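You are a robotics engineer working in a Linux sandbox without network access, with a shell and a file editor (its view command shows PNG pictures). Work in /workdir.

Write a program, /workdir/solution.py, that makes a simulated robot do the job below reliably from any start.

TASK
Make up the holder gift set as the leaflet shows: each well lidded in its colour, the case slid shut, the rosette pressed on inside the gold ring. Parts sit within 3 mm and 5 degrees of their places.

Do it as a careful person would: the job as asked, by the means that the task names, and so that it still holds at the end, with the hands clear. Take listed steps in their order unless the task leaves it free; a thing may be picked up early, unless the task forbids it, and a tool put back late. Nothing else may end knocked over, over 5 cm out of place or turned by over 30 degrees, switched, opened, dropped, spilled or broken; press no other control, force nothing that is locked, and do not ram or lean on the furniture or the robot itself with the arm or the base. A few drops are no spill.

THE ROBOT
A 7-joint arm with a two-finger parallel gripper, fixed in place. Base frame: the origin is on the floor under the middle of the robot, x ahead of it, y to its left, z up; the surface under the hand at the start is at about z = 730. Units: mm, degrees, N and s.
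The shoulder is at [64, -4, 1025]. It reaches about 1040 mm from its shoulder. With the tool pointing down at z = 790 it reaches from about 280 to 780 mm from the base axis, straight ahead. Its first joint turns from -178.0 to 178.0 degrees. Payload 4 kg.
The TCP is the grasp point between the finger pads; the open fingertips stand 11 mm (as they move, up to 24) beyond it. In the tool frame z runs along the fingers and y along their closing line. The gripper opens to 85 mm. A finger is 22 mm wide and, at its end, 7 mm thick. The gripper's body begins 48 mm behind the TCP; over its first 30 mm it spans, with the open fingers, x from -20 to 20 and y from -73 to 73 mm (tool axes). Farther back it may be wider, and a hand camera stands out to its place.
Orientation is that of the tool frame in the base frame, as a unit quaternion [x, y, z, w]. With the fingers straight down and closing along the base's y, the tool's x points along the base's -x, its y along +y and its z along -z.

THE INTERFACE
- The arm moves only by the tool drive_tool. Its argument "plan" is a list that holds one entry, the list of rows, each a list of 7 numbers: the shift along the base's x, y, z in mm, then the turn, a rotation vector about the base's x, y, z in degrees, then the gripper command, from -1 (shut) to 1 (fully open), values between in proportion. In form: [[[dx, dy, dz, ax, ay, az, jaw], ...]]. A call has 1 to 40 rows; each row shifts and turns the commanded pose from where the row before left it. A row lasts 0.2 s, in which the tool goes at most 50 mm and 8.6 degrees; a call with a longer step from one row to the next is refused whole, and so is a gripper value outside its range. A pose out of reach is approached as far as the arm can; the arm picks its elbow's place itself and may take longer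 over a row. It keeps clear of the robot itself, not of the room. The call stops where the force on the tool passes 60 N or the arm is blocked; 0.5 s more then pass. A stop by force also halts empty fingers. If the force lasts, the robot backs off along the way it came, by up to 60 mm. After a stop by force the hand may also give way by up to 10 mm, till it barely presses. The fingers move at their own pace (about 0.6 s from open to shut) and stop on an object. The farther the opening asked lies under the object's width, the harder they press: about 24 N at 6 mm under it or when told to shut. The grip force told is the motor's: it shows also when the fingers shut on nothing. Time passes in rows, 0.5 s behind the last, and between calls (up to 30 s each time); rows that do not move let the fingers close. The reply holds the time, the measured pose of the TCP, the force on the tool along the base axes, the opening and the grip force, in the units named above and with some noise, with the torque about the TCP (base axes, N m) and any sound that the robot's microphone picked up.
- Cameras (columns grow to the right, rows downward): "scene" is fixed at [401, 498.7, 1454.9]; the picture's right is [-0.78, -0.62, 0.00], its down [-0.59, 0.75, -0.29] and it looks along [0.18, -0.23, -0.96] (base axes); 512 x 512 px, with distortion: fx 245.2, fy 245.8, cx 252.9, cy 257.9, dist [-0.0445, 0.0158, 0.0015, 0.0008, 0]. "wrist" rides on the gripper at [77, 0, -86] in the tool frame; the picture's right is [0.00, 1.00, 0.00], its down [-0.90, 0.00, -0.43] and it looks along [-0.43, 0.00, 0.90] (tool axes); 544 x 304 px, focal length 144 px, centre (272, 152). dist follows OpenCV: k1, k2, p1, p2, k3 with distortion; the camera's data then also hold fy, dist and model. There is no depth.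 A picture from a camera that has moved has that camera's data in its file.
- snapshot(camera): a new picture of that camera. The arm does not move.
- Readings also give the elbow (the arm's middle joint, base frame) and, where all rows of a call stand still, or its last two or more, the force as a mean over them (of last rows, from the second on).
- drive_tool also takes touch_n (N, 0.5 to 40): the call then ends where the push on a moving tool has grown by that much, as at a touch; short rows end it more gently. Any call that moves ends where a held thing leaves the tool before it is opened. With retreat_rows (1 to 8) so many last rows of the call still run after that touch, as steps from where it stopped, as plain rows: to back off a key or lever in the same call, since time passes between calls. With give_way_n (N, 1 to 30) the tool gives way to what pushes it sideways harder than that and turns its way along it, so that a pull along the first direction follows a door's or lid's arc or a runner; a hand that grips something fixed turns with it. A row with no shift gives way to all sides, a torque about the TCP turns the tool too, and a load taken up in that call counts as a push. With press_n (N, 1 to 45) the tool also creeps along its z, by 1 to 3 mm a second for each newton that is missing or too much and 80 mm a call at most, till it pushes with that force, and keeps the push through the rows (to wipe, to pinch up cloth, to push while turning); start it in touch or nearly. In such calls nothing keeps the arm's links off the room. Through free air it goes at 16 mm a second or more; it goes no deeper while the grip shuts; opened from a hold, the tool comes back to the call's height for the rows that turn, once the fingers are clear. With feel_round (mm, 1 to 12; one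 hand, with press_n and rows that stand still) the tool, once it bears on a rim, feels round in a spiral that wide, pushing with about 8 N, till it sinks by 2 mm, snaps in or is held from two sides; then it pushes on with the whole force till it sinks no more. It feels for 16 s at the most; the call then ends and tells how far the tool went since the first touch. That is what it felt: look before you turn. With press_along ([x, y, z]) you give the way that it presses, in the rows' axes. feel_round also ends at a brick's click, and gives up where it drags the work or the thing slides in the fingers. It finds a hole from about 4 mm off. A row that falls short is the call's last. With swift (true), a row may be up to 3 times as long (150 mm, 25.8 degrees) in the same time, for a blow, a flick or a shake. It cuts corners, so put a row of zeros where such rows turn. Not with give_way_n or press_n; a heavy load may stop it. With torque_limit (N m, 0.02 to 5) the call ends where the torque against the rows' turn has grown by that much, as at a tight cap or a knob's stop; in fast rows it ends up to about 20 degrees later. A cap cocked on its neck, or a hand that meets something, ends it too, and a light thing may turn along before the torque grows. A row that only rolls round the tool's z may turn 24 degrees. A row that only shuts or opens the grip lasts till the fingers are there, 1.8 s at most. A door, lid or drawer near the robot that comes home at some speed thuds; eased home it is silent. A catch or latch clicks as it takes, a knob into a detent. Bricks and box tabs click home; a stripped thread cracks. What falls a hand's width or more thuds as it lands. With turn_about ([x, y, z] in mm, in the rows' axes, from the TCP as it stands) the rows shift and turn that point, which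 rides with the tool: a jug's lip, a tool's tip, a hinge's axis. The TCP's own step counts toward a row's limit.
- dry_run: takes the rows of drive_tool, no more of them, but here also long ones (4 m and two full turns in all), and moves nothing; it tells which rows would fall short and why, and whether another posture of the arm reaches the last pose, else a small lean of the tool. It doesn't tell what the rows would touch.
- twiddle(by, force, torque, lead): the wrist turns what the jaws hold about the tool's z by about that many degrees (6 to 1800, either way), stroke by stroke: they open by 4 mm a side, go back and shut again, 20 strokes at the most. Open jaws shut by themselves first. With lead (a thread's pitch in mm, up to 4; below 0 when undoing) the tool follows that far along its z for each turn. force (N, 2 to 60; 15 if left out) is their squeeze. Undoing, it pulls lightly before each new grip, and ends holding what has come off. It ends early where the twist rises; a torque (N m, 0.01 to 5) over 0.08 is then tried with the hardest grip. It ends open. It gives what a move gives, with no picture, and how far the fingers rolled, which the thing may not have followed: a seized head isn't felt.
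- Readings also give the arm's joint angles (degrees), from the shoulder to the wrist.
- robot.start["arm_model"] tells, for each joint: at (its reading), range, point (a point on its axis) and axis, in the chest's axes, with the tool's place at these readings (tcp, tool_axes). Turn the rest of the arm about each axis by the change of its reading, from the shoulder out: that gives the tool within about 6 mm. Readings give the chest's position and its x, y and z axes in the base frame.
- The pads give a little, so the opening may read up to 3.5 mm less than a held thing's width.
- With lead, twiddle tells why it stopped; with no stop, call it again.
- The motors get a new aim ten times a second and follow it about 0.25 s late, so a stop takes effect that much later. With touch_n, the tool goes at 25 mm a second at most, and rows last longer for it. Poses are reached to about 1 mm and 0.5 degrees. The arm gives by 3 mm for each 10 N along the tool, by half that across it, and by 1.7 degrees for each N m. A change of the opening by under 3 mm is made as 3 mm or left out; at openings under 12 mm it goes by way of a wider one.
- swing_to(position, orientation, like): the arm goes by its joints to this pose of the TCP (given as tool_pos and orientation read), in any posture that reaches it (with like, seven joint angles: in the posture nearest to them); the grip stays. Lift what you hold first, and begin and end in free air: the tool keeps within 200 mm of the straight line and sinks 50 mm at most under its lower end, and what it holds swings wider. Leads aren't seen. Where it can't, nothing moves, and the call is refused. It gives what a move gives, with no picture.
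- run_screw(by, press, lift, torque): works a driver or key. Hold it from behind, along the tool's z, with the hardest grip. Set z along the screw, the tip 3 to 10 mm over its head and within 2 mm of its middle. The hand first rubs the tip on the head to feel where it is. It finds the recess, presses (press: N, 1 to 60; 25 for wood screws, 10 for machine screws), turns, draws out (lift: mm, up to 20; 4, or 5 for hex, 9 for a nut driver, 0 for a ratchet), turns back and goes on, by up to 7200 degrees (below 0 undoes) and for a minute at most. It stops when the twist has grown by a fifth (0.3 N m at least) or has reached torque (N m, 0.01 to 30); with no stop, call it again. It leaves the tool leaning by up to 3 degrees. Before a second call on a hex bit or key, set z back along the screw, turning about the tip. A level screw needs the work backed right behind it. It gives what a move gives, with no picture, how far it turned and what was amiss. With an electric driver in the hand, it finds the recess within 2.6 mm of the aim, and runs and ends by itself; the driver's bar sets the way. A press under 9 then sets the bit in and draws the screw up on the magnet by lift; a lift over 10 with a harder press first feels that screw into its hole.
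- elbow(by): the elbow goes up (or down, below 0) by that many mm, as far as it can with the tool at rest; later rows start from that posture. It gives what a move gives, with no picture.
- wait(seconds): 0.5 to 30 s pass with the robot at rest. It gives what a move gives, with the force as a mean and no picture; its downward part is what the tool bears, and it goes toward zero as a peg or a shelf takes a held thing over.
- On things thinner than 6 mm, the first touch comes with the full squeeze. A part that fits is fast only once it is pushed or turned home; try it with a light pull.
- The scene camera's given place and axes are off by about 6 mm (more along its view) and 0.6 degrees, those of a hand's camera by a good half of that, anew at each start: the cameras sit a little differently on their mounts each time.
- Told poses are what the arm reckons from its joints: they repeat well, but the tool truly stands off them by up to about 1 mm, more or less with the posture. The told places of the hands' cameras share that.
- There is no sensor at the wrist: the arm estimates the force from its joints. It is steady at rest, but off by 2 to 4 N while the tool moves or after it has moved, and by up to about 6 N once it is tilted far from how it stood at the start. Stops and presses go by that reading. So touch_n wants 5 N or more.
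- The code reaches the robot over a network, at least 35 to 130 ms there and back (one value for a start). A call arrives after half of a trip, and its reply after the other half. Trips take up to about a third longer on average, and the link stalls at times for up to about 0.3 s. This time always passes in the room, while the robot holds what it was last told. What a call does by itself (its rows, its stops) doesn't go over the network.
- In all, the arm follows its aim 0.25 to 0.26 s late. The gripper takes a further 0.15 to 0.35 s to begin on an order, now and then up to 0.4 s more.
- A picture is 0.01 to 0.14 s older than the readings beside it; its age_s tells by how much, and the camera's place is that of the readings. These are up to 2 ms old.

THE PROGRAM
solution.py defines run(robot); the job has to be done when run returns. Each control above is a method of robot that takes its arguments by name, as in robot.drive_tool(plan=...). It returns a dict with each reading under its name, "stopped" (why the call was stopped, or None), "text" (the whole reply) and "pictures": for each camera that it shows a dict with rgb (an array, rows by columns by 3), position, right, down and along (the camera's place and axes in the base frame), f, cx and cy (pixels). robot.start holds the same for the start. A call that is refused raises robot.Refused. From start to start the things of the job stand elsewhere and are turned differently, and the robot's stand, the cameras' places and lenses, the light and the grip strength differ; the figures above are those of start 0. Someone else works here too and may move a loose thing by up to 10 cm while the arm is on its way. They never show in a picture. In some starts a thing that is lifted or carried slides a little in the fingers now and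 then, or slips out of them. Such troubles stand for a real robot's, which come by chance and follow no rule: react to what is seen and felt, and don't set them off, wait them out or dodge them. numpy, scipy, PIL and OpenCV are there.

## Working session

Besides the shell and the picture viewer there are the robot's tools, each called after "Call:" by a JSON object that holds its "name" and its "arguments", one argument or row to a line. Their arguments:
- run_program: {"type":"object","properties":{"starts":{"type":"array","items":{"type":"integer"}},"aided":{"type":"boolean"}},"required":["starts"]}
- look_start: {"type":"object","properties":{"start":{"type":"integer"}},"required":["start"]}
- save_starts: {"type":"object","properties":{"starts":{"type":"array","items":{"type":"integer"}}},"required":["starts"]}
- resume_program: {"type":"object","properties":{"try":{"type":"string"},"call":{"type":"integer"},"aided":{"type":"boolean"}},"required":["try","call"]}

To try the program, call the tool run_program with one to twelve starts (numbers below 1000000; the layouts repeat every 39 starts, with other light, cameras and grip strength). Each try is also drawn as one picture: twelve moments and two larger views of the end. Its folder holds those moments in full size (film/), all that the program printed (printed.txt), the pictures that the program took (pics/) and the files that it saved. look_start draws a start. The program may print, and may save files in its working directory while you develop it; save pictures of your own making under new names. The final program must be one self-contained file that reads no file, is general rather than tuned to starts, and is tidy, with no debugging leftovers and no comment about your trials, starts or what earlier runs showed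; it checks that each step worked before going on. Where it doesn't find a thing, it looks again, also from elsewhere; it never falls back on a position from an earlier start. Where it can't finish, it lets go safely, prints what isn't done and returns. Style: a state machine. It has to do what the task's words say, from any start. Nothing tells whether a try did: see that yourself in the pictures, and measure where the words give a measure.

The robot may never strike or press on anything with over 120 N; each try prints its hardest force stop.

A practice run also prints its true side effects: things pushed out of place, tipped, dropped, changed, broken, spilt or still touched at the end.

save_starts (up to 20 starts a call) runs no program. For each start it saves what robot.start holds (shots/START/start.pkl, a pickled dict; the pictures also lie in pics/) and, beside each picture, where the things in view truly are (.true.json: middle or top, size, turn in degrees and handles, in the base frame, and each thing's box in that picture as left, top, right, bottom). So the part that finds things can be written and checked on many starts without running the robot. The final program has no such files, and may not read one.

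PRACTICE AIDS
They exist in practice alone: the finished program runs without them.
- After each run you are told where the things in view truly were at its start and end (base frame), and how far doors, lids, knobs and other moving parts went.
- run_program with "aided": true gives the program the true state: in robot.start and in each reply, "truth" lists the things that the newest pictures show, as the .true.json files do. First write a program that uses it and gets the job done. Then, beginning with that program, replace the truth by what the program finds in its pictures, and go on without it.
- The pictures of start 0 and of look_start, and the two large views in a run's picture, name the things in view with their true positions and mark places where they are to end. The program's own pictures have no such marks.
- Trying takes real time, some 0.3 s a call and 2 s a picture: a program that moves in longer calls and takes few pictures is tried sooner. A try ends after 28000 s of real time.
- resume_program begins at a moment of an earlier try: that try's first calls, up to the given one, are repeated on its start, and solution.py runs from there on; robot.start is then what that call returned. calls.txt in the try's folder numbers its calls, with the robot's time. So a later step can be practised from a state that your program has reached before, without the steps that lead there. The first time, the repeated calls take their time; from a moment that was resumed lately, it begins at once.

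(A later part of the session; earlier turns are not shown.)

View /workdir/m.png

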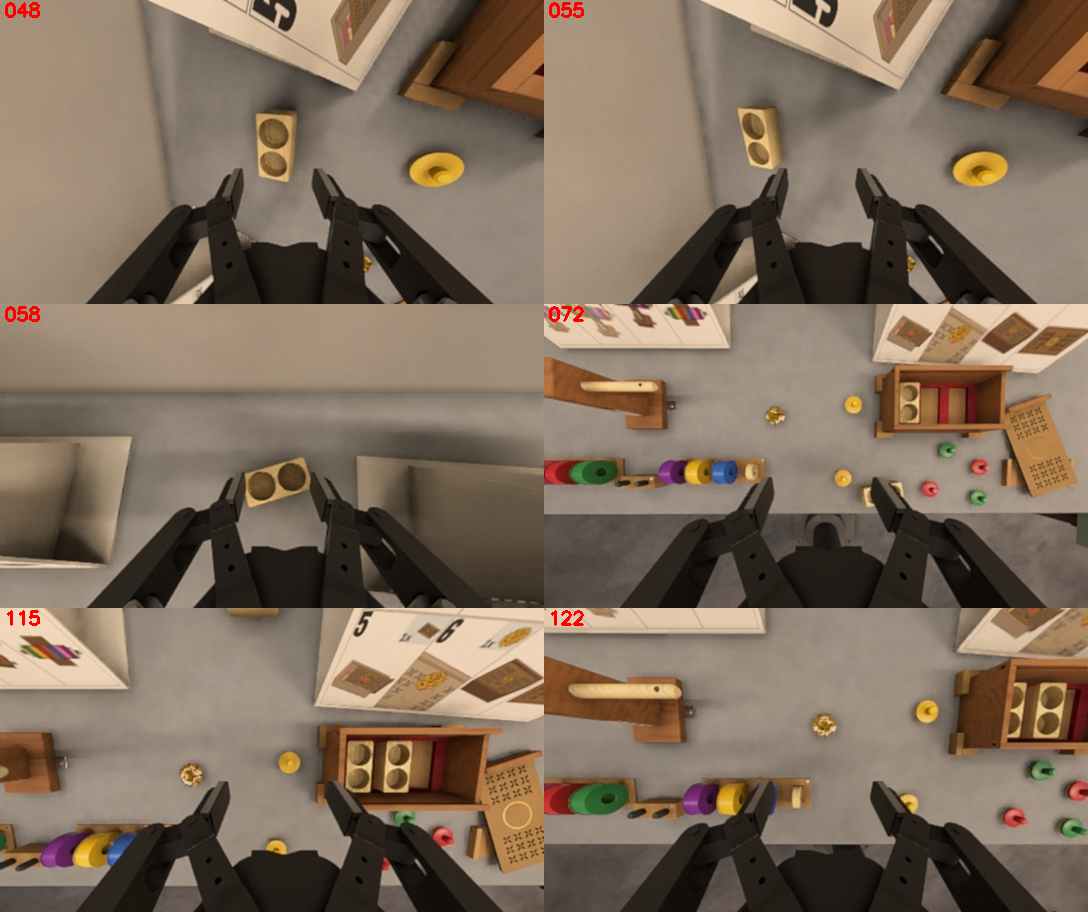

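```bash
cd /workdir && python3 build.py dev.py && grep -n "^LOOKOUTS" -A1 src/*.py | cut -c1-220; sed -n '/^def make_handles/,/^    for side/p' src/g_plan.py | head -24; sed -n '/^def access/,/^def plan_put/p;/^def plan_push/,/^def plan_herding/p;/^def plan_haul/,/^def plan_/p' src/g_plan.py; grep -n "^def \|^class " src/g_plan.py | cut -c1-110 | tr '\n' ';'
```

```text
src/h_job.py:16:LOOKOUTS = ((280, -110), (0, -110), (-280, -110), (-220, 40), (0, 50), (220, 40), (-400, -60), (400, -60), (-150, -200), (120, -200))
src/h_job.py-17-
def make_handles():
    block, lid, cover, rosette = Handle(45, 62, 52), Handle(14, 30, 24), Handle(11.6, 26, 24), Handle(37, 52, 48)
    for pitch in range(0, 41, 5):
        for yaw in range(0, 360, 15):
            lid.add(turn(Z * yaw)[:, 0] * pitch / 4.5 + Z * 12.5, yaw, pitch)
        for yaw in (0, 180):
            block.add(Z * (21 - pitch / 6), yaw, pitch)
            for lean in (-20, -10, 10, 20):
                block.add(Z * (16 - abs(lean) / 2), yaw, pitch, lean)
        for side, back in itertools.product((-1, 1), (0, 15, 30)):
            spot = np.array([(LIP[0] + COVER_ENDS[1]) / 2, -side * back, 1.5])
            cover.add(spot, side * 90, pitch, cost=back / 2)
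            for lean in (10, 15, 20, 25, 30) if pitch <= 10 else ():
                cover.add(spot + (3, 0, -lean / 10), side * 90, pitch, -side * lean, cost=back / 2)

    # The rosette's flanks slope too much to be pinched.  So the hand leans, with one pad flat on a flank and
    # the other reaching down past the opposite rim, which has to overhang the table's edge.
    for yaw, side in ((0, 1), (180, -1)):
        axes = hand_axes(yaw, 0, side * 18)
        reach = (0, -side * rosette.width / 2, 4.5 - fingertip(rosette.width))
        rosette.holds.append((0.0, Pose(-Y * ROSETTE_SIZE[0] + axes @ reach, axes)))
    return {BLOCK: block, COVER: cover, ROSETTE: rosette, **dict.fromkeys(LIDS.values(), lid)}


def access(hand, handle, solids):
    """A cost for how narrow the last part of the way to a grip is."""
    return sum(crowding(hand @ Pose(Z * -back), handle.gape, solids) for back in (0, 20))


def plan_take(thing, solids, onward=lambda hold: 0.0, handle=None):
    """(cost, hold): the best way to take the thing; onward(hold) is the cost of what is to follow."""
    def extra(hold):
        cost = access(thing.pose @ hold, handle, solids)
        return cost + onward(hold) if cost < np.inf else cost

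    handle = handle or HANDLES[thing.kind]
    return cheapest([(cost + strain(thing.pose @ hold), hold) for cost, hold in handle.holds], extra)


def plan_rest(part, hold, later_holds, bench, solids):
    """(cost, pose): where on the bare table to put a held part down, so that one of the later holds can take it."""
    kind = part.kind
    footprint = np.concatenate([solid.lattice(25) for solid in kind.solids])
    options = []
    for x, y, yaw in itertools.product(range(-350, 351, 50), range(-230, 101, 30), range(0, 360, 30)):
        pose = bench.frame @ flat(x, y, -footprint[:, 2].min(), yaw)
        room = bench.room(pose(footprint)).min()
        if room > 8:
            cost = strain(pose @ hold) + 0.03 * gap(pose.p, part.pose.p) + max(30 - room, 0)
            options += [(cost + more + strain(pose @ later), (pose, later)) for more, later in later_holds]
    cost, best = cheapest(options, lambda option: sum(access(option[0] @ grip, HANDLES[kind], solids) for grip in (hold, option[1])))
    return cost, best and best[0]


def pinches(kind):
    """Where the jaws can get a block or a lid between them: width, point, closing line, a line square to that, variations.

    A variation tells how far the fingertips stand beside the point, how far beyond it, and how much askew.
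    """
    if kind is BLOCK:
        return [(width, np.array([x, 0, BLOCK_SIZE[2] / 2]) + side * reach, line, side, [(0, 3, askew) for askew in (0, -9, 9)])
                for width, line, other, reach in ((2 * BLOCK_SIZE[1], Y, Z, 4), (BLOCK_SIZE[2], Z, Y, 11))
                for x in (-32, -16, 0, 16, 32) for side in (other, -other)]
    by_faces = (DISC + 0.5, Z * DISC / 2, Z, X, [(0, -10, askew) for askew in (0, -10, 10, -20, 20)])
    return [by_faces] + [(width, Z * z, turn(Z * yaw) @ Y, Z, list(itertools.product((-5, 0, 5), depths, [0])))
                         for width, z, depths in ((14.0, 19.0, (3, 7)), (42.0, 8.0, (-3, 3, 7))) for yaw in range(0, 180, 10)]


TILTS = [(pitch, lean) for pitch in range(-50, 51, 5) for lean in range(-50, 51, 5) if np.hypot(pitch, lean) < 52]
UPWARD = np.array([hand_axes(0, *tilt)[2] for tilt in TILTS])       # the vertical, in the frame of a hand so tilted


def plan_tipping(kind, hold, handle):
    """(cost, pose): the hand's tilt and height over the table at which a part so held, when let go, is most nearly upright."""
    part = hold.inverse()
    lowest = (part(SKINS[kind].point + SKINS[kind].middle) @ UPWARD.T).min(0)
    fall = np.maximum(lowest + 3 - (hand_points(handle.release, 60) @ UPWARD.T).min(0), 0)
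    tilt = np.degrees(np.arccos(np.clip(UPWARD @ part.R[:, 2], -1, 1)))
    costs = tilt + 100 * np.clip((tilt - 35) / 15, 0, 1) + 3 * fall + 0.4 * np.hypot(*np.transpose(TILTS))
    best = costs.argmin()
    return costs[best], Pose(Z * (fall - lowest)[best], hand_axes(0, *TILTS[best]))


def plan_rescue(thing, solids, tried):
    """(handle, hold): how to take a part that lies in any attitude, but not with one of the hand poses tried before."""
    options = []
    for width, point, line, square, variations in pinches(thing.kind):
        handle = Handle(width, width + 14, width + 10)
        for way, swing in itertools.product((line, -line), range(0, 360, 10)):
            approach = Pose(point, turn(way * swing) @ np.c_[np.cross(way, square), way, square])
            for across, depth, askew in variations if thing.pose.R[2] @ approach.R[:, 2] < -0.4 else ():
                hold = approach @ Pose((across, 0, depth), turn(X * askew)) @ Pose(Z * -fingertip(width))
                slope = 180 - (thing.pose @ hold).tilt
                cost = strain(thing.pose @ hold) + 0.4 * slope + 3 * abs(askew) + abs(across) + 1.5 * (8 - depth) + 0.5 * abs(point[0])
                if slope < 52 and cost < np.inf:
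                    options.append((cost + plan_tipping(thing.kind, hold, handle)[0], (handle, hold)))

    def narrowness(option):
        handle, hand = option[0], thing.pose @ option[1]
        cost = sum(crowding(hand, opening, solids, 8) / 2 for opening in (handle.gape, handle.width))
        cost += crowding(option[1], handle.gape, thing.kind.solids, 8) / 4
        cost += 200 * sum(np.linalg.norm(turn_of(hand.R @ other.R.T)) + np.linalg.norm(hand.p - other.p) < 25 for other in tried)
        return cost if cost == np.inf else cost + sum(crowding(hand @ Pose(Z * -back), handle.gape, solids, 8) for back in (20, 45, 70)) / 3

    return cheapest(options, narrowness)[1]


def plan_laying(part, hold, handle, bench, solids):
    """The hand's pose for laying a fallen part down on the open table, or None."""
    tipped = plan_tipping(part.kind, hold, handle)[1]
    footprint = (tipped @ hold.inverse())(SKINS[part.kind].hull + SKINS[part.kind].middle)
    options = []
    for x, y, yaw in itertools.product(range(-330, 241, 30), range(-200, 61, 20), range(0, 360, 30)):
        spot = bench.frame @ flat(x, y, 0, yaw)
        room = bench.room(spot(footprint)).min()
        if room > 5:
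            cost = strain(spot @ tipped) + 0.03 * gap(spot.p, part.pose.p) + 0.2 * abs(y + 140) + max(45 - room, 0)
            facing = (spot @ tipped @ hold.inverse()).R[:, 2] @ bench.frame.R[:, 1]       # a later grip comes from its top
            options.append((cost + 40 * max(facing, 0), spot))

    def narrowness(spot):
        near = min(solid.distance(spot(footprint)).min() for solid in solids)
        return 2 * max(30 - near, 0) + sum(crowding(spot @ tipped @ Pose(Z * -back), handle.release, solids) for back in (0, 25))

    spot = cheapest(options, narrowness)[1]
    return spot and spot @ tipped


def plan_shove(start, end, solids, run_up=16):
    """(cost, (from, to)): hand poses with which the parted fingertips push the rosette from start to end."""
    way = (end - start) / gap(end, start)
    options = []
    for back, pitch, lean in itertools.product((0, 180), range(-45, 46, 5), (-8, 0, 8)):
        axes = hand_axes(heading(way) + back, pitch, lean)
        rise = 2.5 + 11 * abs(axes[2, 0]) + (FORK / 2 + 7.5) * abs(axes[2, 1])
        hands = [Pose(spot - way * lead + Z * rise - axes[:, 2] * fingertip(FORK), axes)
                 for spot, lead in ((start, FORK_LEAD + run_up + abs(pitch) / 4), (end, FORK_LEAD))]
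        options.append((abs(pitch) + 4 * abs(lean) + sum(map(strain, hands)), hands))
    return cheapest(options, lambda hands: sum(crowding(hands[0].shifted(share * (hands[1].p - hands[0].p)), FORK, solids)
                                               for share in np.linspace(0, 1, 5)))


def plan_sweep(start, end, solids):
    """Hand poses with which one pad of the jaws, open around the rosette, pushes it from start to end; or None."""
    way = (end - start) / gap(end, start)
    options = []
    for side, pitch in itertools.product((-90, 90), range(-30, 31, 5)):
        axes = hand_axes(heading(way) + side, pitch)
        tips = Z * (2.5 + 11 * abs(axes[2, 0])) - axes[:, 2] * fingertip(CAGE)
        hands = [Pose(spot + tips, axes) for spot in (start, end + way * CAGE_PLAY, end)]
        options.append((2 * abs(pitch) + sum(map(strain, hands)), hands))
    return cheapest(options, lambda hands: sum(crowding(hand, CAGE, solids) for hand in hands) / 10)[1]


def plan_haul(thing, bench, solids, blocked):
def plan_haul(thing, bench, solids, blocked):
    """Hand poses for a push that brings a part which can't be taken to where it can, or else nearer.
    """Hand poses for a push that brings a part which can't be taken to where it can, or else nearer.


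    The directions in `blocked` have been tried in vain.
    The directions in `blocked` have been tried in vain.
    """
    """
    points = np.concatenate([solid.lattice(8) for solid in thing.solids])
    points = np.concatenate([solid.lattice(8) for solid in thing.solids])
    middle = (points.min(0) + points.max(0)) / 2
    middle = (points.min(0) + points.max(0)) / 2
    options = []
    options = []
    for angle, length in itertools.product(range(0, 360, 30), (40, 80, 120)):
    for angle, length in itertools.product(range(0, 360, 30), (40, 80, 120)):
        way = turn(Z * (thing.pose.yaw + angle)) @ X
        way = turn(Z * (thing.pose.yaw + angle)) @ X
        moved = Thing(thing.kind, thing.pose.shifted(way * length))
        moved = Thing(thing.kind, thing.pose.shifted(way * length))
        track = np.concatenate([points + way * far for far in range(20, length + 1, 40)])
        track = np.concatenate([points + way * far for far in range(20, length + 1, 40)])
        if min(solid.distance(track).min() for solid in solids) > 0 and bench.edge.inverse()(moved.pose.p)[1] > 60:
        if min(solid.distance(track).min() for solid in solids) > 0 and bench.edge.inverse()(moved.pose.p)[1] > 60:
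            ahead, aside = ((points - middle) @ np.c_[way, np.cross(Z, way)]).T
            ahead, aside = ((points - middle) @ np.c_[way, np.cross(Z, way)]).T
            rear = ahead[np.abs(aside) < 14].min()
            rear = ahead[np.abs(aside) < 14].min()
            height = max(points[(np.abs(aside) < 14) & (ahead < rear + 15), 2].min(), TABLE)
            height = max(points[(np.abs(aside) < 14) & (ahead < rear + 15), 2].min(), TABLE)
            start = np.r_[middle[:2], height] + way * (rear + FORK_LEAD - 11)
            start = np.r_[middle[:2], height] + way * (rear + FORK_LEAD - 11)
            farness = min(stretch(moved.pose @ hold) for _, hold in HANDLES[thing.kind].holds)
            farness = min(stretch(moved.pose @ hold) for _, hold in HANDLES[thing.kind].holds)
            cost = length / 4 + 0.1 * gap(moved.pose.p, bench.frame(Y * -130)) + min(plan_take(moved, solids)[0], farness)
            cost = length / 4 + 0.1 * gap(moved.pose.p, bench.frame(Y * -130)) + min(plan_take(moved, solids)[0], farness)
            cost += 100 * sum(way @ other > 0.93 for other in blocked)
            cost += 100 * sum(way @ other > 0.93 for other in blocked)
            options.append((cost, (start, start + way * length, solids, 26)))
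            options.append((cost, (start, start + way * length, solids, 26)))
    cost, push = cheapest(options, lambda push: plan_shove(*push)[0])
    cost, push = cheapest(options, lambda push: plan_shove(*push)[0])
    return plan_shove(*push)[1] if cost < np.inf else None
    return plan_shove(*push)[1] if cost < np.inf else None




def plan_herding(rosette, bench, solids, stuck):
def plan_herding(rosette, bench, solids, stuck):
    """Hand poses for the next push on the best way to a spot on the table's edge where the rosette can be taken.

    A rosette that sticks to the table is not forced toward the edge, over which it might jump.
    """
    def toll(a, b):
        points = np.linspace(a, b, 2 + int(gap(a, b) / 10))[1:]
        walls = np.min([solid.distance(points + Z * 6) for solid in solids], axis=0)
        room = np.where(np.linalg.norm(points - start, axis=1) < 50, walls, np.minimum(bench.room(points), walls))
        return 0.0 if gap(a, b) < 1 else 60 + gap(a, b) + 3 * np.maximum(45 - room, 0).sum() + 1000 * (walls < 22).sum()

    start = rosette.pose.p
    x, y, _ = bench.edge.inverse()(start)
    bends = [start] + [start + turn(Z * angle) @ (X * length) for angle in range(0, 360, 30) for length in (70, 150)]
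    bends = [(toll(start, bend), bend) for bend in bends if bend is start or bench.edge.inverse()(bend)[1] > 40]
    routes = []
    for along in x + np.arange(-360, 361, 40):
        spot = bench.edge @ flat(along, INSET, 0)
        grip = plan_take(Thing(ROSETTE, spot), solids)[0] + 20 * max(60 - bench.room(spot(Y * 20)), 0)
        if along == x and y > INSET and not (stuck and y < 60):
            routes.append((grip + toll(start, spot.p), spot.p))
        gate = spot(Y * 45)
        if gap(gate, start) > 20:
            routes += [(grip + cost + toll(bend, gate) + toll(gate, spot.p), gate if bend is start else bend) for cost, bend in bends]

    for cost, end in sorted(routes, key=lambda route: route[0])[:60]:
        if gap(start, end) > 240:
            end = start + (end - start) * 180 / gap(start, end)
        hands = plan_shove(start, end, solids)[1]
        if cost < np.inf and hands:
            return hands
    return None


def camera_over(spot, yaw, pitch=0.0):
    """A hand pose that has the camera at the spot, tipped further if the arm is too short."""
    while True:
        axes = hand_axes(yaw, pitch)
        hand = Pose(spot - axes @ CAMERA.p, axes)
        if stretch(hand) < REACH or pitch > 40:
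            return within_reach(hand)
        pitch += 3


# ---------------------------------------------------------------- the table

class Bench:
    """What is known of the table.  Its frame lies under the case, with y away from the robot."""

    CELL, SPAN = 5.0, 600.0

    def __init__(self, case):
        self.case = case
        self.frame = case.pose if abs(wrap(case.pose.yaw + 90 - bearing(case.pose.p))) < 90 else case.turned(180).pose
        self.loose, self.leaflets = [], []
        self.edge = self.clearance = None
        self.ever_bare = False

    @property
    def bulk(self):
        return [CASE_BULK.placed(self.case.pose)]

    @property
    def sill(self):
        """The outer edge of the case's open end, on which a fallen cover may lean."""
        return self.case.pose @ Pose((CASE_SIZE[0], 0, SILL))

    def solids(self, but=None):
        things = [self.case, *self.leaflets, *self.loose]
        return [STOPS.placed(self.case.pose)] + [solid for thing in things if thing is not but for solid in thing.solids]

    def chart(self, views):
        """Note the leaflets, the front edge and the bare table that the views show."""
        free = False
        for view in views:
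            self.leaflets = distinct(self.leaflets + find_leaflets(view, self.frame, self.bulk), 300)
            image, clear, steps = view.plan(self.frame, self.SPAN, self.CELL, self.bulk)
            free = free | clear & bare(image)
        edge = np.median([self.frame.inverse()(find_edge(view, self.frame).p)[1] for view in views])
        self.edge = self.frame @ Pose(Y * edge)
        free = cv2.medianBlur(free.astype(np.uint8), 3)
        self.ever_bare |= free > 0
        free[steps < edge + 10] = 1
        self.clearance = self.CELL * cv2.distanceTransform(free, cv2.DIST_L2, 3)

    def lookup(self, chart, points):
        cells = ((self.frame.inverse()(points)[..., :2] + self.SPAN) / self.CELL).round().astype(int)
        columns, rows = np.clip(cells, 0, len(chart) - 1).T
        return chart[rows, columns]

    def room(self, points):
        """How far it is from the points to anything that stands on the table; nothing for points off the table."""
        return self.lookup(self.clearance, points) * (self.edge.inverse()(points)[..., 1] > 10)

    def update(self, view, centre, radius, kinds):
        """Replace what is remembered of these kinds around a spot by what the view shows."""
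        found = [thing for finder in dict.fromkeys(FINDERS[kind] for kind in kinds)
                 for thing in finder(view, table_at(centre), radius, self.bulk)]
        covers = [thing for thing in found if thing.kind is COVER]
        if COVER in kinds and not (covers and covers[0].pose.tilt < 8):
            planes = [old.pose @ Pose(Z * -COVER.rest) for old in self.loose if old.kind is COVER]
            planes += [self.sill @ Pose(R=turn(Y * slope)) @ Pose((90, 0, -6)) for slope in (0, 8, 16, 23)]
            covers += [cover for plane in planes if gap(plane.p, centre) < radius + 120 for cover in find_covers(view, plane, 70, self.bulk)]
            found = [thing for thing in found if thing.kind is not COVER] + distinct(covers, np.inf)
        found = distinct([thing for thing in found if abs(self.frame.inverse()(thing.pose.p)[0]) < self.SPAN - 40], 28)

        def outdated(old):
            if any(gap(old.pose.p, new.pose.p) < 28 or old.kind is new.kind is COVER for new in found):
                return True
            in_view = view.sees(old.pose(old.kind.face.point), self.bulk).mean() > 0.9
            return old.kind in kinds and gap(old.pose.p, centre) < radius - 10 and in_view

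        self.loose = [thing for thing in self.loose if not outdated(thing)] + found
        return found

    def forget(self, thing):
        self.loose = [other for other in self.loose if other is not thing]
5:class Handle:;20:def make_handles():;44:def make_web_handle():;58:def leans(hold):;64:def hand_points(opening, spacing):;68:def strain(hand):;76:def crowding(hand, opening, solids, spacing=14):;84:def cheapest(options, extra):;94:def plan_put(kind, hold, goals, solids):;100:def access(hand, handle, solids):;105:def plan_take(thing, solids, onward=lambda hold: 0.0, handle=None):;115:def plan_rest(part, hold, later_holds, bench, solids):;130:def pinches(kind):;148:def plan_tipping(kind, hold, handle):;159:def plan_rescue(thing, solids, tried):;183:def plan_laying(part, hold, handle, bench, solids):;204:def plan_shove(start, end, solids, run_up=16):;218:def plan_sweep(start, end, solids):;230:def plan_haul(thing, bench, solids, blocked):;255:def plan_herding(rosette, bench, solids, stuck):;289:def camera_over(spot, yaw, pitch=0.0):;301:class Bench:;
```

Call:
{"name": "run_program", "arguments": {
  "starts": [9027],
  "aided": true
}}

```text
start 9027: the program ran to its end; ended at 1065 s after 649 calls; force stops 0; side effects: none; picture: runs/117_start9027/film.png
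truly, at the start (base frame, mm): waxed holder block middle [590.0, 610.0, 746.0], turned -29.0 degrees; waxed holder block middle [425.0, 537.0, 746.0], turned 76.0 degrees; waxed holder block middle [392.0, 255.0, 746.0], turned -35.0 degrees; knobbed lid middle [489.0, 168.0, 743.0], turned -40.0 degrees; knobbed lid middle [351.0, 346.0, 743.0], turned -73.0 degrees; knobbed lid middle [561.0, 63.0, 743.0], turned -36.0 degrees; knobbed lid middle [500.0, 459.0, 743.0], turned -70.0 degrees; knobbed lid middle [589.0, 208.0, 743.0], turned -25.0 degrees; knobbed lid middle [618.0, 118.0, 743.0], turned 106.0 degrees; sliding fretwork lid middle [757.0, 55.0, 747.0], turned 64.0 degrees; stick-on rosette middle [342.0, 581.0, 740.0], turned -25.0 degrees; presentation case middle [631.0, 320.0, 766.0], turned -45.0 degrees
truly, at the end (base frame, mm): waxed holder block middle [581.0, 370.0, 752.0], turned 45.0 degrees; waxed holder block middle [679.0, 271.0, 752.0], turned 45.0 degrees; knobbed lid middle [665.0, 256.0, 775.0], turned -25.0 degrees; knobbed lid middle [565.0, 355.0, 775.0], turned -93.0 degrees; knobbed lid middle [695.0, 287.0, 775.0], turned -9.0 degrees; knobbed lid middle [596.0, 385.0, 775.0], turned 121.0 degrees; sliding fretwork lid middle [635.0, 318.0, 802.0], turned -45.0 degrees; stick-on rosette middle [606.0, 305.0, 806.0], turned -32.0 degrees; presentation case middle [631.0, 321.0, 766.0], turned -45.0 degrees; leaflet middle [822.0, 407.0, 863.0], turned -49.0 degrees
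Stopped: the rosette lies where it can't be pushed into the ring
Not done: rosette pressed on
```

```bash
cd /workdir && ls && wc -l src/*.py && python3 sm.py 117 | tail -80
```

```text
bt.py
bt2.py
build.py
c13.py
chk.py
cols.py
dev.py
devsol.py
drop.py
dv.py
ed.py
el.py
ends.png
ends.py
exp1.py
exp10.py
exp11.py
exp12.py
exp13.py
exp14.py
exp15.py
exp16.py
exp17.py
exp18.py
exp19.py
exp2.py
exp20.py
exp21.py
exp3.py
exp30.py
exp31.py
exp32.py
exp4.py
exp40.py
exp41.py
exp42.py
exp43.py
exp44.py
exp45.py
exp5.py
exp6.py
exp7.py
exp8.py
exp9.py
final_v1.py
final_v2.py
final_v3.py
final_v4.py
fit1.pkl
fit1.py
fit2.pkl
fit2.py
fl.py
fz.py
geo.py
inhand.py
js.py
lay.py
leaf.png
leaf.py
lg.py
lib0.py
m.png
mA.py
mB.py
mont.py
ov.py
pics
pr.py
ring.pkl
rp.py
rs.py
runs
sd.py
shots
sm.py
sol.py
solution.py
src
src_v1
src_v2
src_v3
src_v4
src_v5
src_v6
src_v7
start0
t1.py
t10.py
t11.py
t12.py
t13.py
t14.py
t15.py
t16.py
t17.py
t18.py
t19.py
t2.py
t20.py
t21.py
t22.py
t23.py
t24.py
t25.py
t26.py
t27.py
t28.py
t29.py
t3.py
t30.py
t31.py
t4.py
t5.py
t6.py
t7.py
t8.py
t9.py
tmp.png
tr.py
view
vw.py
    35 src/a_head.py
    96 src/b_geom.py
   109 src/c_arm.py
   217 src/d_shapes.py
   192 src/e_sight.py
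   203 src/f_find.py
   144 src/f_strays.py
   371 src/g_plan.py
   855 src/h_job.py
  2222 total
# 117_start9027 {'grasp': 14, 'carry': 13, 'recover': 1, 'examine': 1, 'rest': 2, 'hunt': 2, 'review': 1, 'check_top': 2, 'herd': 3, 'release': 1, 'nudge': 1} Stopped: the rosette lies where it can't be pushed into the ring; Not done: rosette pressed on; 
    [23] STOP stopped in row 6: the held thing left the tool
    [23] LOST at [-298.7 7.4 25.7]
    [27] lies ERR [-3.7 -5.3 26. ] yaw 2.9 tilt 0
    [59] down [-0.4 -0.8 -2.3] [-1.1 -1.1 0.1]
    [60] grip 49.60 19.50 [-1.4 -0.3 1.8]
    [62] held block 0.83 2 [0.2 3.7 1.2] [2. 0.3 0.6] 48.60 ERR [-0.1 -1. 0.5] yaw -0.5 tilt 3
    [172] grip 0.00 14.50 [-0.6 -1.1 0.9]
    [648] ring [ -6. -28.5 0. ] False ERR [ 0.1 -0.4 0.6] yaw -13.0 tilt 0 TRUE [ -6.7 -29.7]
    END rosette-ring [ -6.7 -29.7] cover-case [0.3 0.7]
```

```bash
cd /workdir && cp final_v4.py solution.py && sed -n 1,430p src/h_job.py
```

```text
# ---------------------------------------------------------------- the job

FAR_ROW, NEAR_ROW = ("red", "yellow", "green"), ("yellow", "green", "red")     # from the closed end, as in the leaflet
TRAVEL, HIGH_TRAVEL = TABLE + 135.0, TABLE + 170.0
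MAX_TRIES = 20                                # for one step
DETOUR = 400.0                                # the cost of putting a part down to take it anew
SLIPS = ((0, 0), (4, 0), (0, 9), (0, -9), (4, 9), (4, -9), (8, 0))       # how a part may sag and swing in the fingers
RETRIES = ((0, 0), (-1.4, -0.5), (0.5, 1.4), (1.4, -0.5), (-1.1, 1.1), (0, -1.6), (0, 0))      # where to feel for a pocket or well
GOOD_HOLD = {BLOCK: 0.75, COVER: 0.62, **dict.fromkeys(LIDS.values(), 0.6)}
SHUT = flat(0, 0, SILL + 0.5 + PLATE)         # the cover, in the case's frame
MOUTH = SHUT @ Pose((243.0, 0.0, 2.4))        # the cover in front of the grooves, which flare there
FERRY = TABLE + 95.0                          # the height at which the cover is carried
PUSH_FORCE, PRESS_FORCE = 15.0, 18.0          # on the rosette
LOOKOUTS = ((280, -110), (0, -110), (-280, -110), (-220, 40), (0, 50), (220, 40), (-400, -60), (400, -60), (-150, -200), (120, -200))


class Step:
    """One part that has to go to one place, which is given in the case's frame."""

    def __init__(self, name, kind, place, base=None):
        self.name, self.kind, self.place, self.base = name, kind, place, base
        self.result = None
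        self.tries = 0

    def attempt(self):
        self.tries += 1
        if self.tries > MAX_TRIES:
            raise GiveUp(f"no success with: {self.name}")


def leaflet_steps():
    blocks = [Step(f"block in pocket {k + 1}", BLOCK, flat(x, 0, FLOOR, 90)) for k, x in enumerate(POCKETS)]
    lids = [Step(f"{colour} lid on the {row} well of block {k + 1}", LIDS[colour],
                 flat(POCKETS[k], y, FLOOR + BLOCK_SIZE[2] - PLUG), blocks[k])
            for row, y, colours in (("far", WELL, FAR_ROW), ("near", -WELL, NEAR_ROW)) for k, colour in enumerate(colours)]
    cover = Step("case slid shut", COVER, SHUT)
    return blocks + lids + [cover, Step("rosette pressed on", ROSETTE, SHUT, cover)]


class GiveUp(Exception):
    """The job can't be finished."""


class Lost(Exception):
    """The part has left the fingers."""


class Job:
    """The state machine.  Each state is a method that does its work and returns the next state."""

    def __init__(self, robot):
        self.robot, self.arm, self.eye = robot, Arm(robot), Eye()
        self.steps = leaflet_steps()
        self.bench = self.step = self.target = self.goal = None
        self.handle = self.hold = None          # how the part is held, and the hand's pose in its frame
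        self.laden = self.pressed = False
        self.mishaps = []             # where parts have fallen or been laid down askew
        self.tried = []               # hand poses with which a fallen part could not be taken
        self.sweeps = iter((0, -30, 30, -60, 60, -90, 90))
        self.blocked = []             # directions in which a part could not be hauled
        self.pushed_from = None       # where the rosette lay before the last push on the table
        self.nudges = 0

    def run(self):
        state = self.find_case
        while state:
            checkpoint(self, state)  # DEV
            try:
                state = state()
            except Lost:
                state = self.recover
            except (GiveUp, self.robot.Refused) as trouble:
                print("Stopped:", trouble)
                state = None if state == self.finish else self.finish
        for step in self.steps:
            if not step.result:
                print("Not done:", step.name)

    # ---- moving and looking

    def look(self, margin=4):
        picture = self.robot.snapshot(camera="wrist")["pictures"]["wrist"]
        return View(picture, self.eye, self.arm.opening, margin)

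    def check_grip(self):
        arm = self.arm
        if self.laden and (arm.opening < self.handle.width - 5 or arm.squeeze < 0.5 and arm.mean_squeeze(6) < 0.2):
            self.laden = False
            raise Lost

    def go(self, *goals, **options):
        """A move through free air, which has to end at the last goal with the load still in the fingers."""
        for failures in range(5):
            arrived = self.arm.move(*goals, **options)
            self.check_grip()
            if arrived:
                return
            if failures and (self.arm.flipped or self.arm.cramped):
                self.right_arm()
            goals = goals[int(np.argmin([np.linalg.norm(goal.p - self.arm.pose.p) for goal in goals])):]
        raise GiveUp("the arm is blocked")

    def right_arm(self):
        """Turn a flipped wrist back, or a cramped elbow to the other side.  The hand swings wide, so that is done high up."""
        arm = self.arm
        side = -float(np.sign(arm.joints[2])) if arm.cramped else 0
        for _ in range(5):
            high = within_reach(arm.aim.shifted(Z * max(0, SHOULDER[2] - arm.aim.p[2])))
            if arm.move(high) or not arm.cramped:
                break
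            arm.shift(turn(Z * bearing(high.p)) @ X * 30, 10, touch_n=6)
        for lift in (70, 0, 130, -50):
            if arm.unwind(within_reach(high.shifted(Z * lift)), side):
                break

    def rise(self, height):
        self.go(within_reach(self.arm.aim.shifted(Z * height)), step=max(8.0, height / 5))

    def travel(self, goal, height=TRAVEL):
        """Up, across and down; from and to the back of the table by way of the case's line."""
        def lifted(pose):
            return within_reach(pose.shifted(Z * max(height - pose.p[2], 0)))

        def drawn_in(pose, limit):
            return pose.shifted(-frame.R[:, 1] * max(frame.inverse()(pose.p)[1] - limit, 0))

        if self.arm.flipped and not self.laden:
            self.right_arm()
        frame, ends = self.bench.frame, [lifted(self.arm.aim), lifted(goal)]
        between = [drawn_in(end, 20) for end in ends] if gap(ends[0].p, ends[1].p) > 80 else []
        way = [ends[0], *between, ends[1]]
        way = [pose for pose, last in zip(way, [self.arm.aim] + way) if np.abs(pose.p - last.p).max() > 2 or pose.yaw != last.yaw]
        self.go(*way, goal)

    def ferry(self, goal):
        """Carry the long cover to a pose; it turns about its middle, over the open table."""
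        start = self.arm.aim @ self.hold.inverse()
        clearing = self.bench.case.pose(X * 270) - self.bench.frame.R[:, 1] * 150
        way = [flat(*spot[:2], FERRY, yaw) for spot, yaw in ((clearing, start.yaw), (clearing, goal.yaw), (goal.p, goal.yaw))]
        self.go(*(within_reach(pose @ self.hold) for pose in [*way, goal]), step=22, about=self.hold.inverse().p)

    def look_from(self, x, y, height, pitch=0.0):
        """A picture with the camera over a spot of the bench."""
        frame = self.bench.frame
        self.travel(camera_over(frame((x, y, height)), frame.yaw + 90, pitch))
        return self.look()

    def look_at(self, point, height, pitch=0.0):
        """A picture from as nearly above the point as the arm and the leaflets allow."""
        x, y, _ = self.bench.frame.inverse()(point)
        for back in range(0, 200, 25):
            hand = camera_over(self.bench.frame((x, max(y, -170) - back, height)), self.bench.frame.yaw + 90, pitch)
            if crowding(hand, FULL_OPENING, self.solids()) == 0:
                break
        self.travel(hand, min(TRAVEL, hand.p[2]))
        return self.look()

    def ease(self, hand):
        self.go(hand, step=6, spin=2)

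    def lower(self, depth, force=7):
        """Down until the hand or its load bears on something."""
        self.arm.shift(Z * -depth, 1.0, touch_n=force)

    def let_go(self):
        self.laden = False
        self.arm.grip(self.handle.release)
        self.rise(28)

    # ---- what is known

    def wanted(self):
        return {step.kind for step in self.steps if not step.result}

    def placed(self, but=None):
        return [solid for step in self.steps if step.result and step is not but for solid in step.result.solids]

    def solids(self, but=None):
        return self.bench.solids(but) + self.placed()

    def place_of(self, step):
        """Where the step's part belongs, given how the part below it has come to lie."""
        place = self.bench.case.pose @ step.place
        if step.base and step.base.result:
            ideal, actual = self.bench.case.pose @ step.base.place, step.base.result.pose
            actual = flat(*actual.p[:2], ideal.p[2], ideal.yaw + wrap(actual.yaw - ideal.yaw, 180))
            place = actual @ ideal.inverse() @ place
        return place

    def goals(self):
        """The poses at which the carried part may arrive."""
        kind, place = self.step.kind, self.place_of(self.step)
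        if kind is COVER:
            return [self.bench.case.pose @ MOUTH]
        if kind is ROSETTE:       # tipped about its middle, so that its far rim meets the cover before the lower fingertip does
            return [place @ flat(0, 0, 0, yaw) @ Pose((0, -2.4, 2.8), turn(X * -11)) for yaw in (0, 180)]
        if self.step is self.steps[0]:       # tipped, so that the fingers clear the end wall
            place = place @ Pose(Z * 1.6, turn(X * 4))
        return [place @ flat(0, 0, 0, yaw) for yaw in range(0, 360, kind.period or 15)]

    def plan(self, thing):
        solids, goals = self.solids(thing), self.goals()

        def onward(hold):
            return DETOUR if leans(hold) and thing.kind is not ROSETTE else min(plan_put(thing.kind, hold, goals, solids)[0], DETOUR)

        return plan_take(thing, solids, onward)

    def case_shift(self, views, blockers):
        """How the case shows in these views, relative to where it is known to be."""
        known = self.bench.case
        seen = refine(known, views, (1.5, 1.5, 0.7, 0, 0, 0.4), (3, 2, 2), blockers)
        note("  case", seen.score, *describe(known.pose, known.pose, seen.pose))  # DEV
        return seen.pose @ known.pose.inverse() if seen.score > 0.3 else Pose()

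    def held(self, view):
        """The part as it lies in the fingers, which may have squared it up or let it slide."""
        kind = self.step.kind
        pads = view.hand @ Pose(Z * (fingertip(self.handle.width) - 6))
        known = pads.inverse() @ view.hand @ self.hold.inverse()
        upright = known.R[:, 2]
        squared = np.cross(Y, upright) * np.degrees(np.arcsin(upright[1])) / np.hypot(upright[0], upright[2])
        changes = [Pose()] + [Pose(known.R[:, 2] * -sag, turn(Y * swing) @ turn(squared)) for sag, swing in SLIPS]
        best = Thing(kind, pads @ known, 0.0)
        for number, change in enumerate(changes):
            if number > 1 and (best.score > GOOD_HOLD[kind] or not kind.period):
                break
            part = Thing(kind, pads @ change @ known)
            if kind is COVER:
                part = refine(part, [view], (2, 0.7, 2, 3, 3, 1.5), (7, 5, 4), outline=COVER.face, pivot=pads)
                part = refine(part, [view], (3, 0.7, 2, 1.5, 4, 1.5), (3, 2, 2, 1.5), pivot=pads)
            elif kind is BLOCK:
                part = refine(part, [view], (3, 0.7, 2, 1.5, 4, 1.5), (5, 4, 3, 2, 2), pivot=pads)
            else:
                part = refine(part, [view], (3, 0.5, 0, 0, 0, 0), (5, 4, 3, 2, 2), outline=kind.in_hand, pivot=pads)
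            if part.score > max(best.score + 0.03, 0.6 * GOOD_HOLD[kind]):
                best = part
        note("  held", kind.name, best.score, number, *describe(pads, pads @ known, best.pose), self.arm.opening, *truth(best))  # DEV
        self.hold = best.pose.inverse() @ view.hand
        return best

    # ---- states: getting to know the table

    def find_case(self):
        arm = self.arm
        self.rise(max(0, 1040 - arm.pose.p[2]))
        middle = float(np.clip(bearing(np.array(self.robot.start["tool_pos"])), 25, 45))
        for sweep in self.sweeps:
            lookout = Pose(SHOULDER + turn(Z * (middle + sweep)) @ (470, 0, 0), hand_axes(middle + sweep, 15))
            if not arm.unwind(lookout):
                arm.move(lookout)
            view = self.look()
            case = find_case(view)
            if case:
                self.eye.grey = view.grey
                self.bench = Bench(case)
                return self.calibrate
        raise GiveUp("the case is not to be seen")

    def calibrate(self):
        frame, views = self.bench.frame, []
        for spot, yaw, pitch in (((0, -70, 190), 90, 20), ((-40, -50, 140), 10, 0), ((50, -70, 150), 170, 0), ((0, -40, 125), 90, 12)):
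            self.travel(within_reach(frame @ Pose(spot, hand_axes(yaw, pitch))), TABLE + 125)
            views.append(self.look())
        case, mount = max((calibrate(self.bench.case.turned(yaw), views) for yaw in (0, 180)), key=lambda fit: fit[0].score)
        note("case", case.pose.p.round(2).tolist(), case.pose.yaw, case.score, mount.round(3).tolist(), *truth(case))  # DEV
        if case.score < 0.45:
            return self.find_case
        self.eye.mount, self.bench = mount, Bench(case)
        rim = case.pose([(x, y, CASE_SIZE[2]) for x in range(-110, 111, 10) for y in (-60, 60)])
        self.eye.case_hue = np.median(shades(views[0].colours(rim))[0])
        return self.survey

    def survey(self):
        self.arm.set_jaws(FULL_OPENING)
        views = [self.look_from(x, y, 370, 24) for x, y in LOOKOUTS[:3]]
        self.bench.chart(views)
        for view in views:
            self.bench.update(view, view.camera.p, 330, self.wanted())
        note("edge", self.bench.frame.inverse()(self.bench.edge.p)[1], [(t.kind.name, *self.bench.frame.inverse()(t.pose.p)[:2].round().tolist()) for t in self.bench.loose + self.bench.leaflets])  # DEV
        return self.choose

    def choose(self):
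        step = next((step for step in self.steps if not step.result), None)
        if step is None:
            return self.finish
        fresh, self.step = step is not self.step, step
        if fresh and step.kind is COVER:
            return self.review
        step.attempt()
        self.handle = HANDLES[step.kind]
        things = [thing for thing in self.bench.loose if thing.kind is step.kind]
        if not things:
            return self.hunt
        if step.kind is ROSETTE:
            self.target = max(things, key=lambda thing: thing.score)
            return self.herd
        self.target = min(things, key=lambda thing: self.plan(thing)[0])
        return self.approach

    def hunt(self):
        """Look for the missing part from one spot after another, the nearest first."""
        here = self.bench.frame.inverse()(self.arm.pose.p)
        self.arm.set_jaws(FULL_OPENING)
        for x, y in sorted(LOOKOUTS, key=lambda spot: gap(here[:2], np.array(spot))):
            view = self.look_from(x, y, 290, 20)
            if any(thing.kind is self.step.kind for thing in self.bench.update(view, view.camera.p, 280, [self.step.kind])):
                return self.choose
        for spot in self.mishaps[::-1] + [self.bench.frame((x, -110, 0)) for x in (0, -250, 250)] if self.step.kind in SKINS else ():
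            if self.find_stray(spot):
                return self.rescue
        raise GiveUp(f"no {self.step.kind.name} is to be seen")

    def recover(self):
        """The part has slipped out: see where it has come to lie."""
        lost = self.arm.pose @ self.hold.inverse()
        note("  LOST at", self.bench.frame.inverse()(lost.p))  # DEV
        self.let_go()
        self.arm.set_jaws(FULL_OPENING)
        view = self.look_at(lost.p, 260)
        note("  lies", *truth(Thing(self.step.kind, lost)))  # DEV
        self.bench.update(view, lost.p, 200, self.wanted())
        if self.step.kind in SKINS:
            self.mishaps.append(lost.p)
            return self.inspect if gap(lost.p, self.place_of(self.step).p) < 25 else self.examine
        return self.check_top if self.bench.bulk[0].distance(table_at(lost.p).p[None])[0] < 130 else self.choose

    # ---- states: taking a part

    def sight_target(self, view):
        """Find the target and its neighbours again.  Gives how far the target has moved."""
        kind, old = self.step.kind, self.target
        found = [thing for thing in self.bench.update(view, old.pose.p, 130, self.wanted() - {COVER} | {kind}) if thing.kind is kind]
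        if not found:
            self.bench.forget(old)
            self.mishaps.append(old.pose.p)
            return np.inf
        seen = self.target = min(found, key=lambda thing: gap(thing.pose.p, old.pose.p))
        if kind is BLOCK and abs(wrap(seen.pose.yaw - old.pose.yaw)) > 90:
            seen.pose = seen.turned(180).pose
        note("  seen", kind.name, seen.score, self.bench.frame.inverse()(seen.pose.p), *truth(seen))  # DEV
        turned = 0 if kind is ROSETTE else abs(wrap(seen.pose.yaw - old.pose.yaw))
        return max(gap(seen.pose.p, old.pose.p), 1.5 * turned)

    def approach(self):
        kind = self.step.kind
        cost, self.hold = self.plan(self.target)
        if self.hold is None:
            return self.haul
        self.arm.set_jaws(self.handle.gape)
        self.travel(within_reach(self.target.pose @ self.hold @ Pose(Z * -70)))
        note(self.step.name, "cost", cost, "tip", 180 - self.hold.tilt, "lean", float(np.degrees(np.arcsin(self.hold.R[2, 1]))), "roll", roll_of(self.arm.pose))  # DEV
        moved = self.sight_target(self.look())
        if moved == np.inf and kind in SKINS:
            return self.examine
        if moved > 10 or access(self.target.pose @ self.hold, self.handle, self.solids(self.target)) == np.inf:
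            return self.choose
        return self.grasp

    def haul(self):
        """Push a part that is out of reach or hemmed in to a better spot."""
        self.arm.set_jaws(60)
        if self.sight_target(self.look_at(self.target.pose.p, 230)) > 10:
            return self.choose
        self.hold = plan_take(self.target, self.solids(self.target), handle=WEB)[1] if self.step.kind is BLOCK else None
        if self.hold:
            return self.lift_out
        hands = plan_haul(self.target, self.bench, self.solids(self.target), self.blocked)
        if hands is None:
            raise GiveUp(f"the {self.step.kind.name} lies where the fingers can't get at it")
        if not self.shove(*hands):
            self.blocked.append((hands[1].p - hands[0].p) / gap(hands[1].p, hands[0].p))
        self.bench.forget(self.target)
        return self.survey

    def lift_out(self):
        """Take a hemmed-in block by its web, to put it down on the open table."""
        self.handle = WEB
        self.arm.set_jaws(WEB.gape)
        self.travel(within_reach(self.target.pose @ self.hold @ Pose(Z * -70)))
        if not self.take(32):
            return self.choose
        self.rise(25)
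        self.target = self.held(self.look(1))
        return self.rest

    def take(self, clear):
        """Go in to the hold, feeling the way over the last `clear` mm, and shut the jaws.  Draws back if they miss."""
        arm, handle = self.arm, self.handle
        hand = self.target.pose @ self.hold
        self.go(within_reach(hand @ Pose(Z * -clear)), step=20)
        arm.move(hand, step=5, touch_n=9)
        miss = np.linalg.norm(arm.pose.p - hand.p)
        note("  down", arm.pose.p - hand.p, arm.force)  # DEV
        if miss < 5:
            self.hold = self.target.pose.inverse() @ arm.pose
            arm.grip(0)
            note("  grip", arm.opening, arm.squeeze, arm.force)  # DEV
            if -3.5 < arm.opening - handle.width < 7:
                self.bench.forget(self.target)
                self.laden = True
                return True
            arm.grip(handle.gape)
        self.go(within_reach(hand @ Pose(Z * -70)), step=15)
        return False

    def grasp(self):
        if self.take(32):
            return self.carry
        self.sight_target(self.look())
        return self.choose

    def carry(self):
        kind = self.step.kind
        if kind is COVER:
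            self.draw_cover()
        else:
            self.rise(25)
        part = self.held(self.look(1))
        _, self.goal = plan_put(kind, self.hold, self.goals(), self.solids())
        if self.goal is None or leans(self.hold):
            self.target = part
            return self.rest
        if kind is COVER:
            self.ferry(self.goal @ Pose(X * 25))
            return self.insert
        self.travel(within_reach(self.goal.shifted(Z * 20) @ self.hold))
        return self.seat
```

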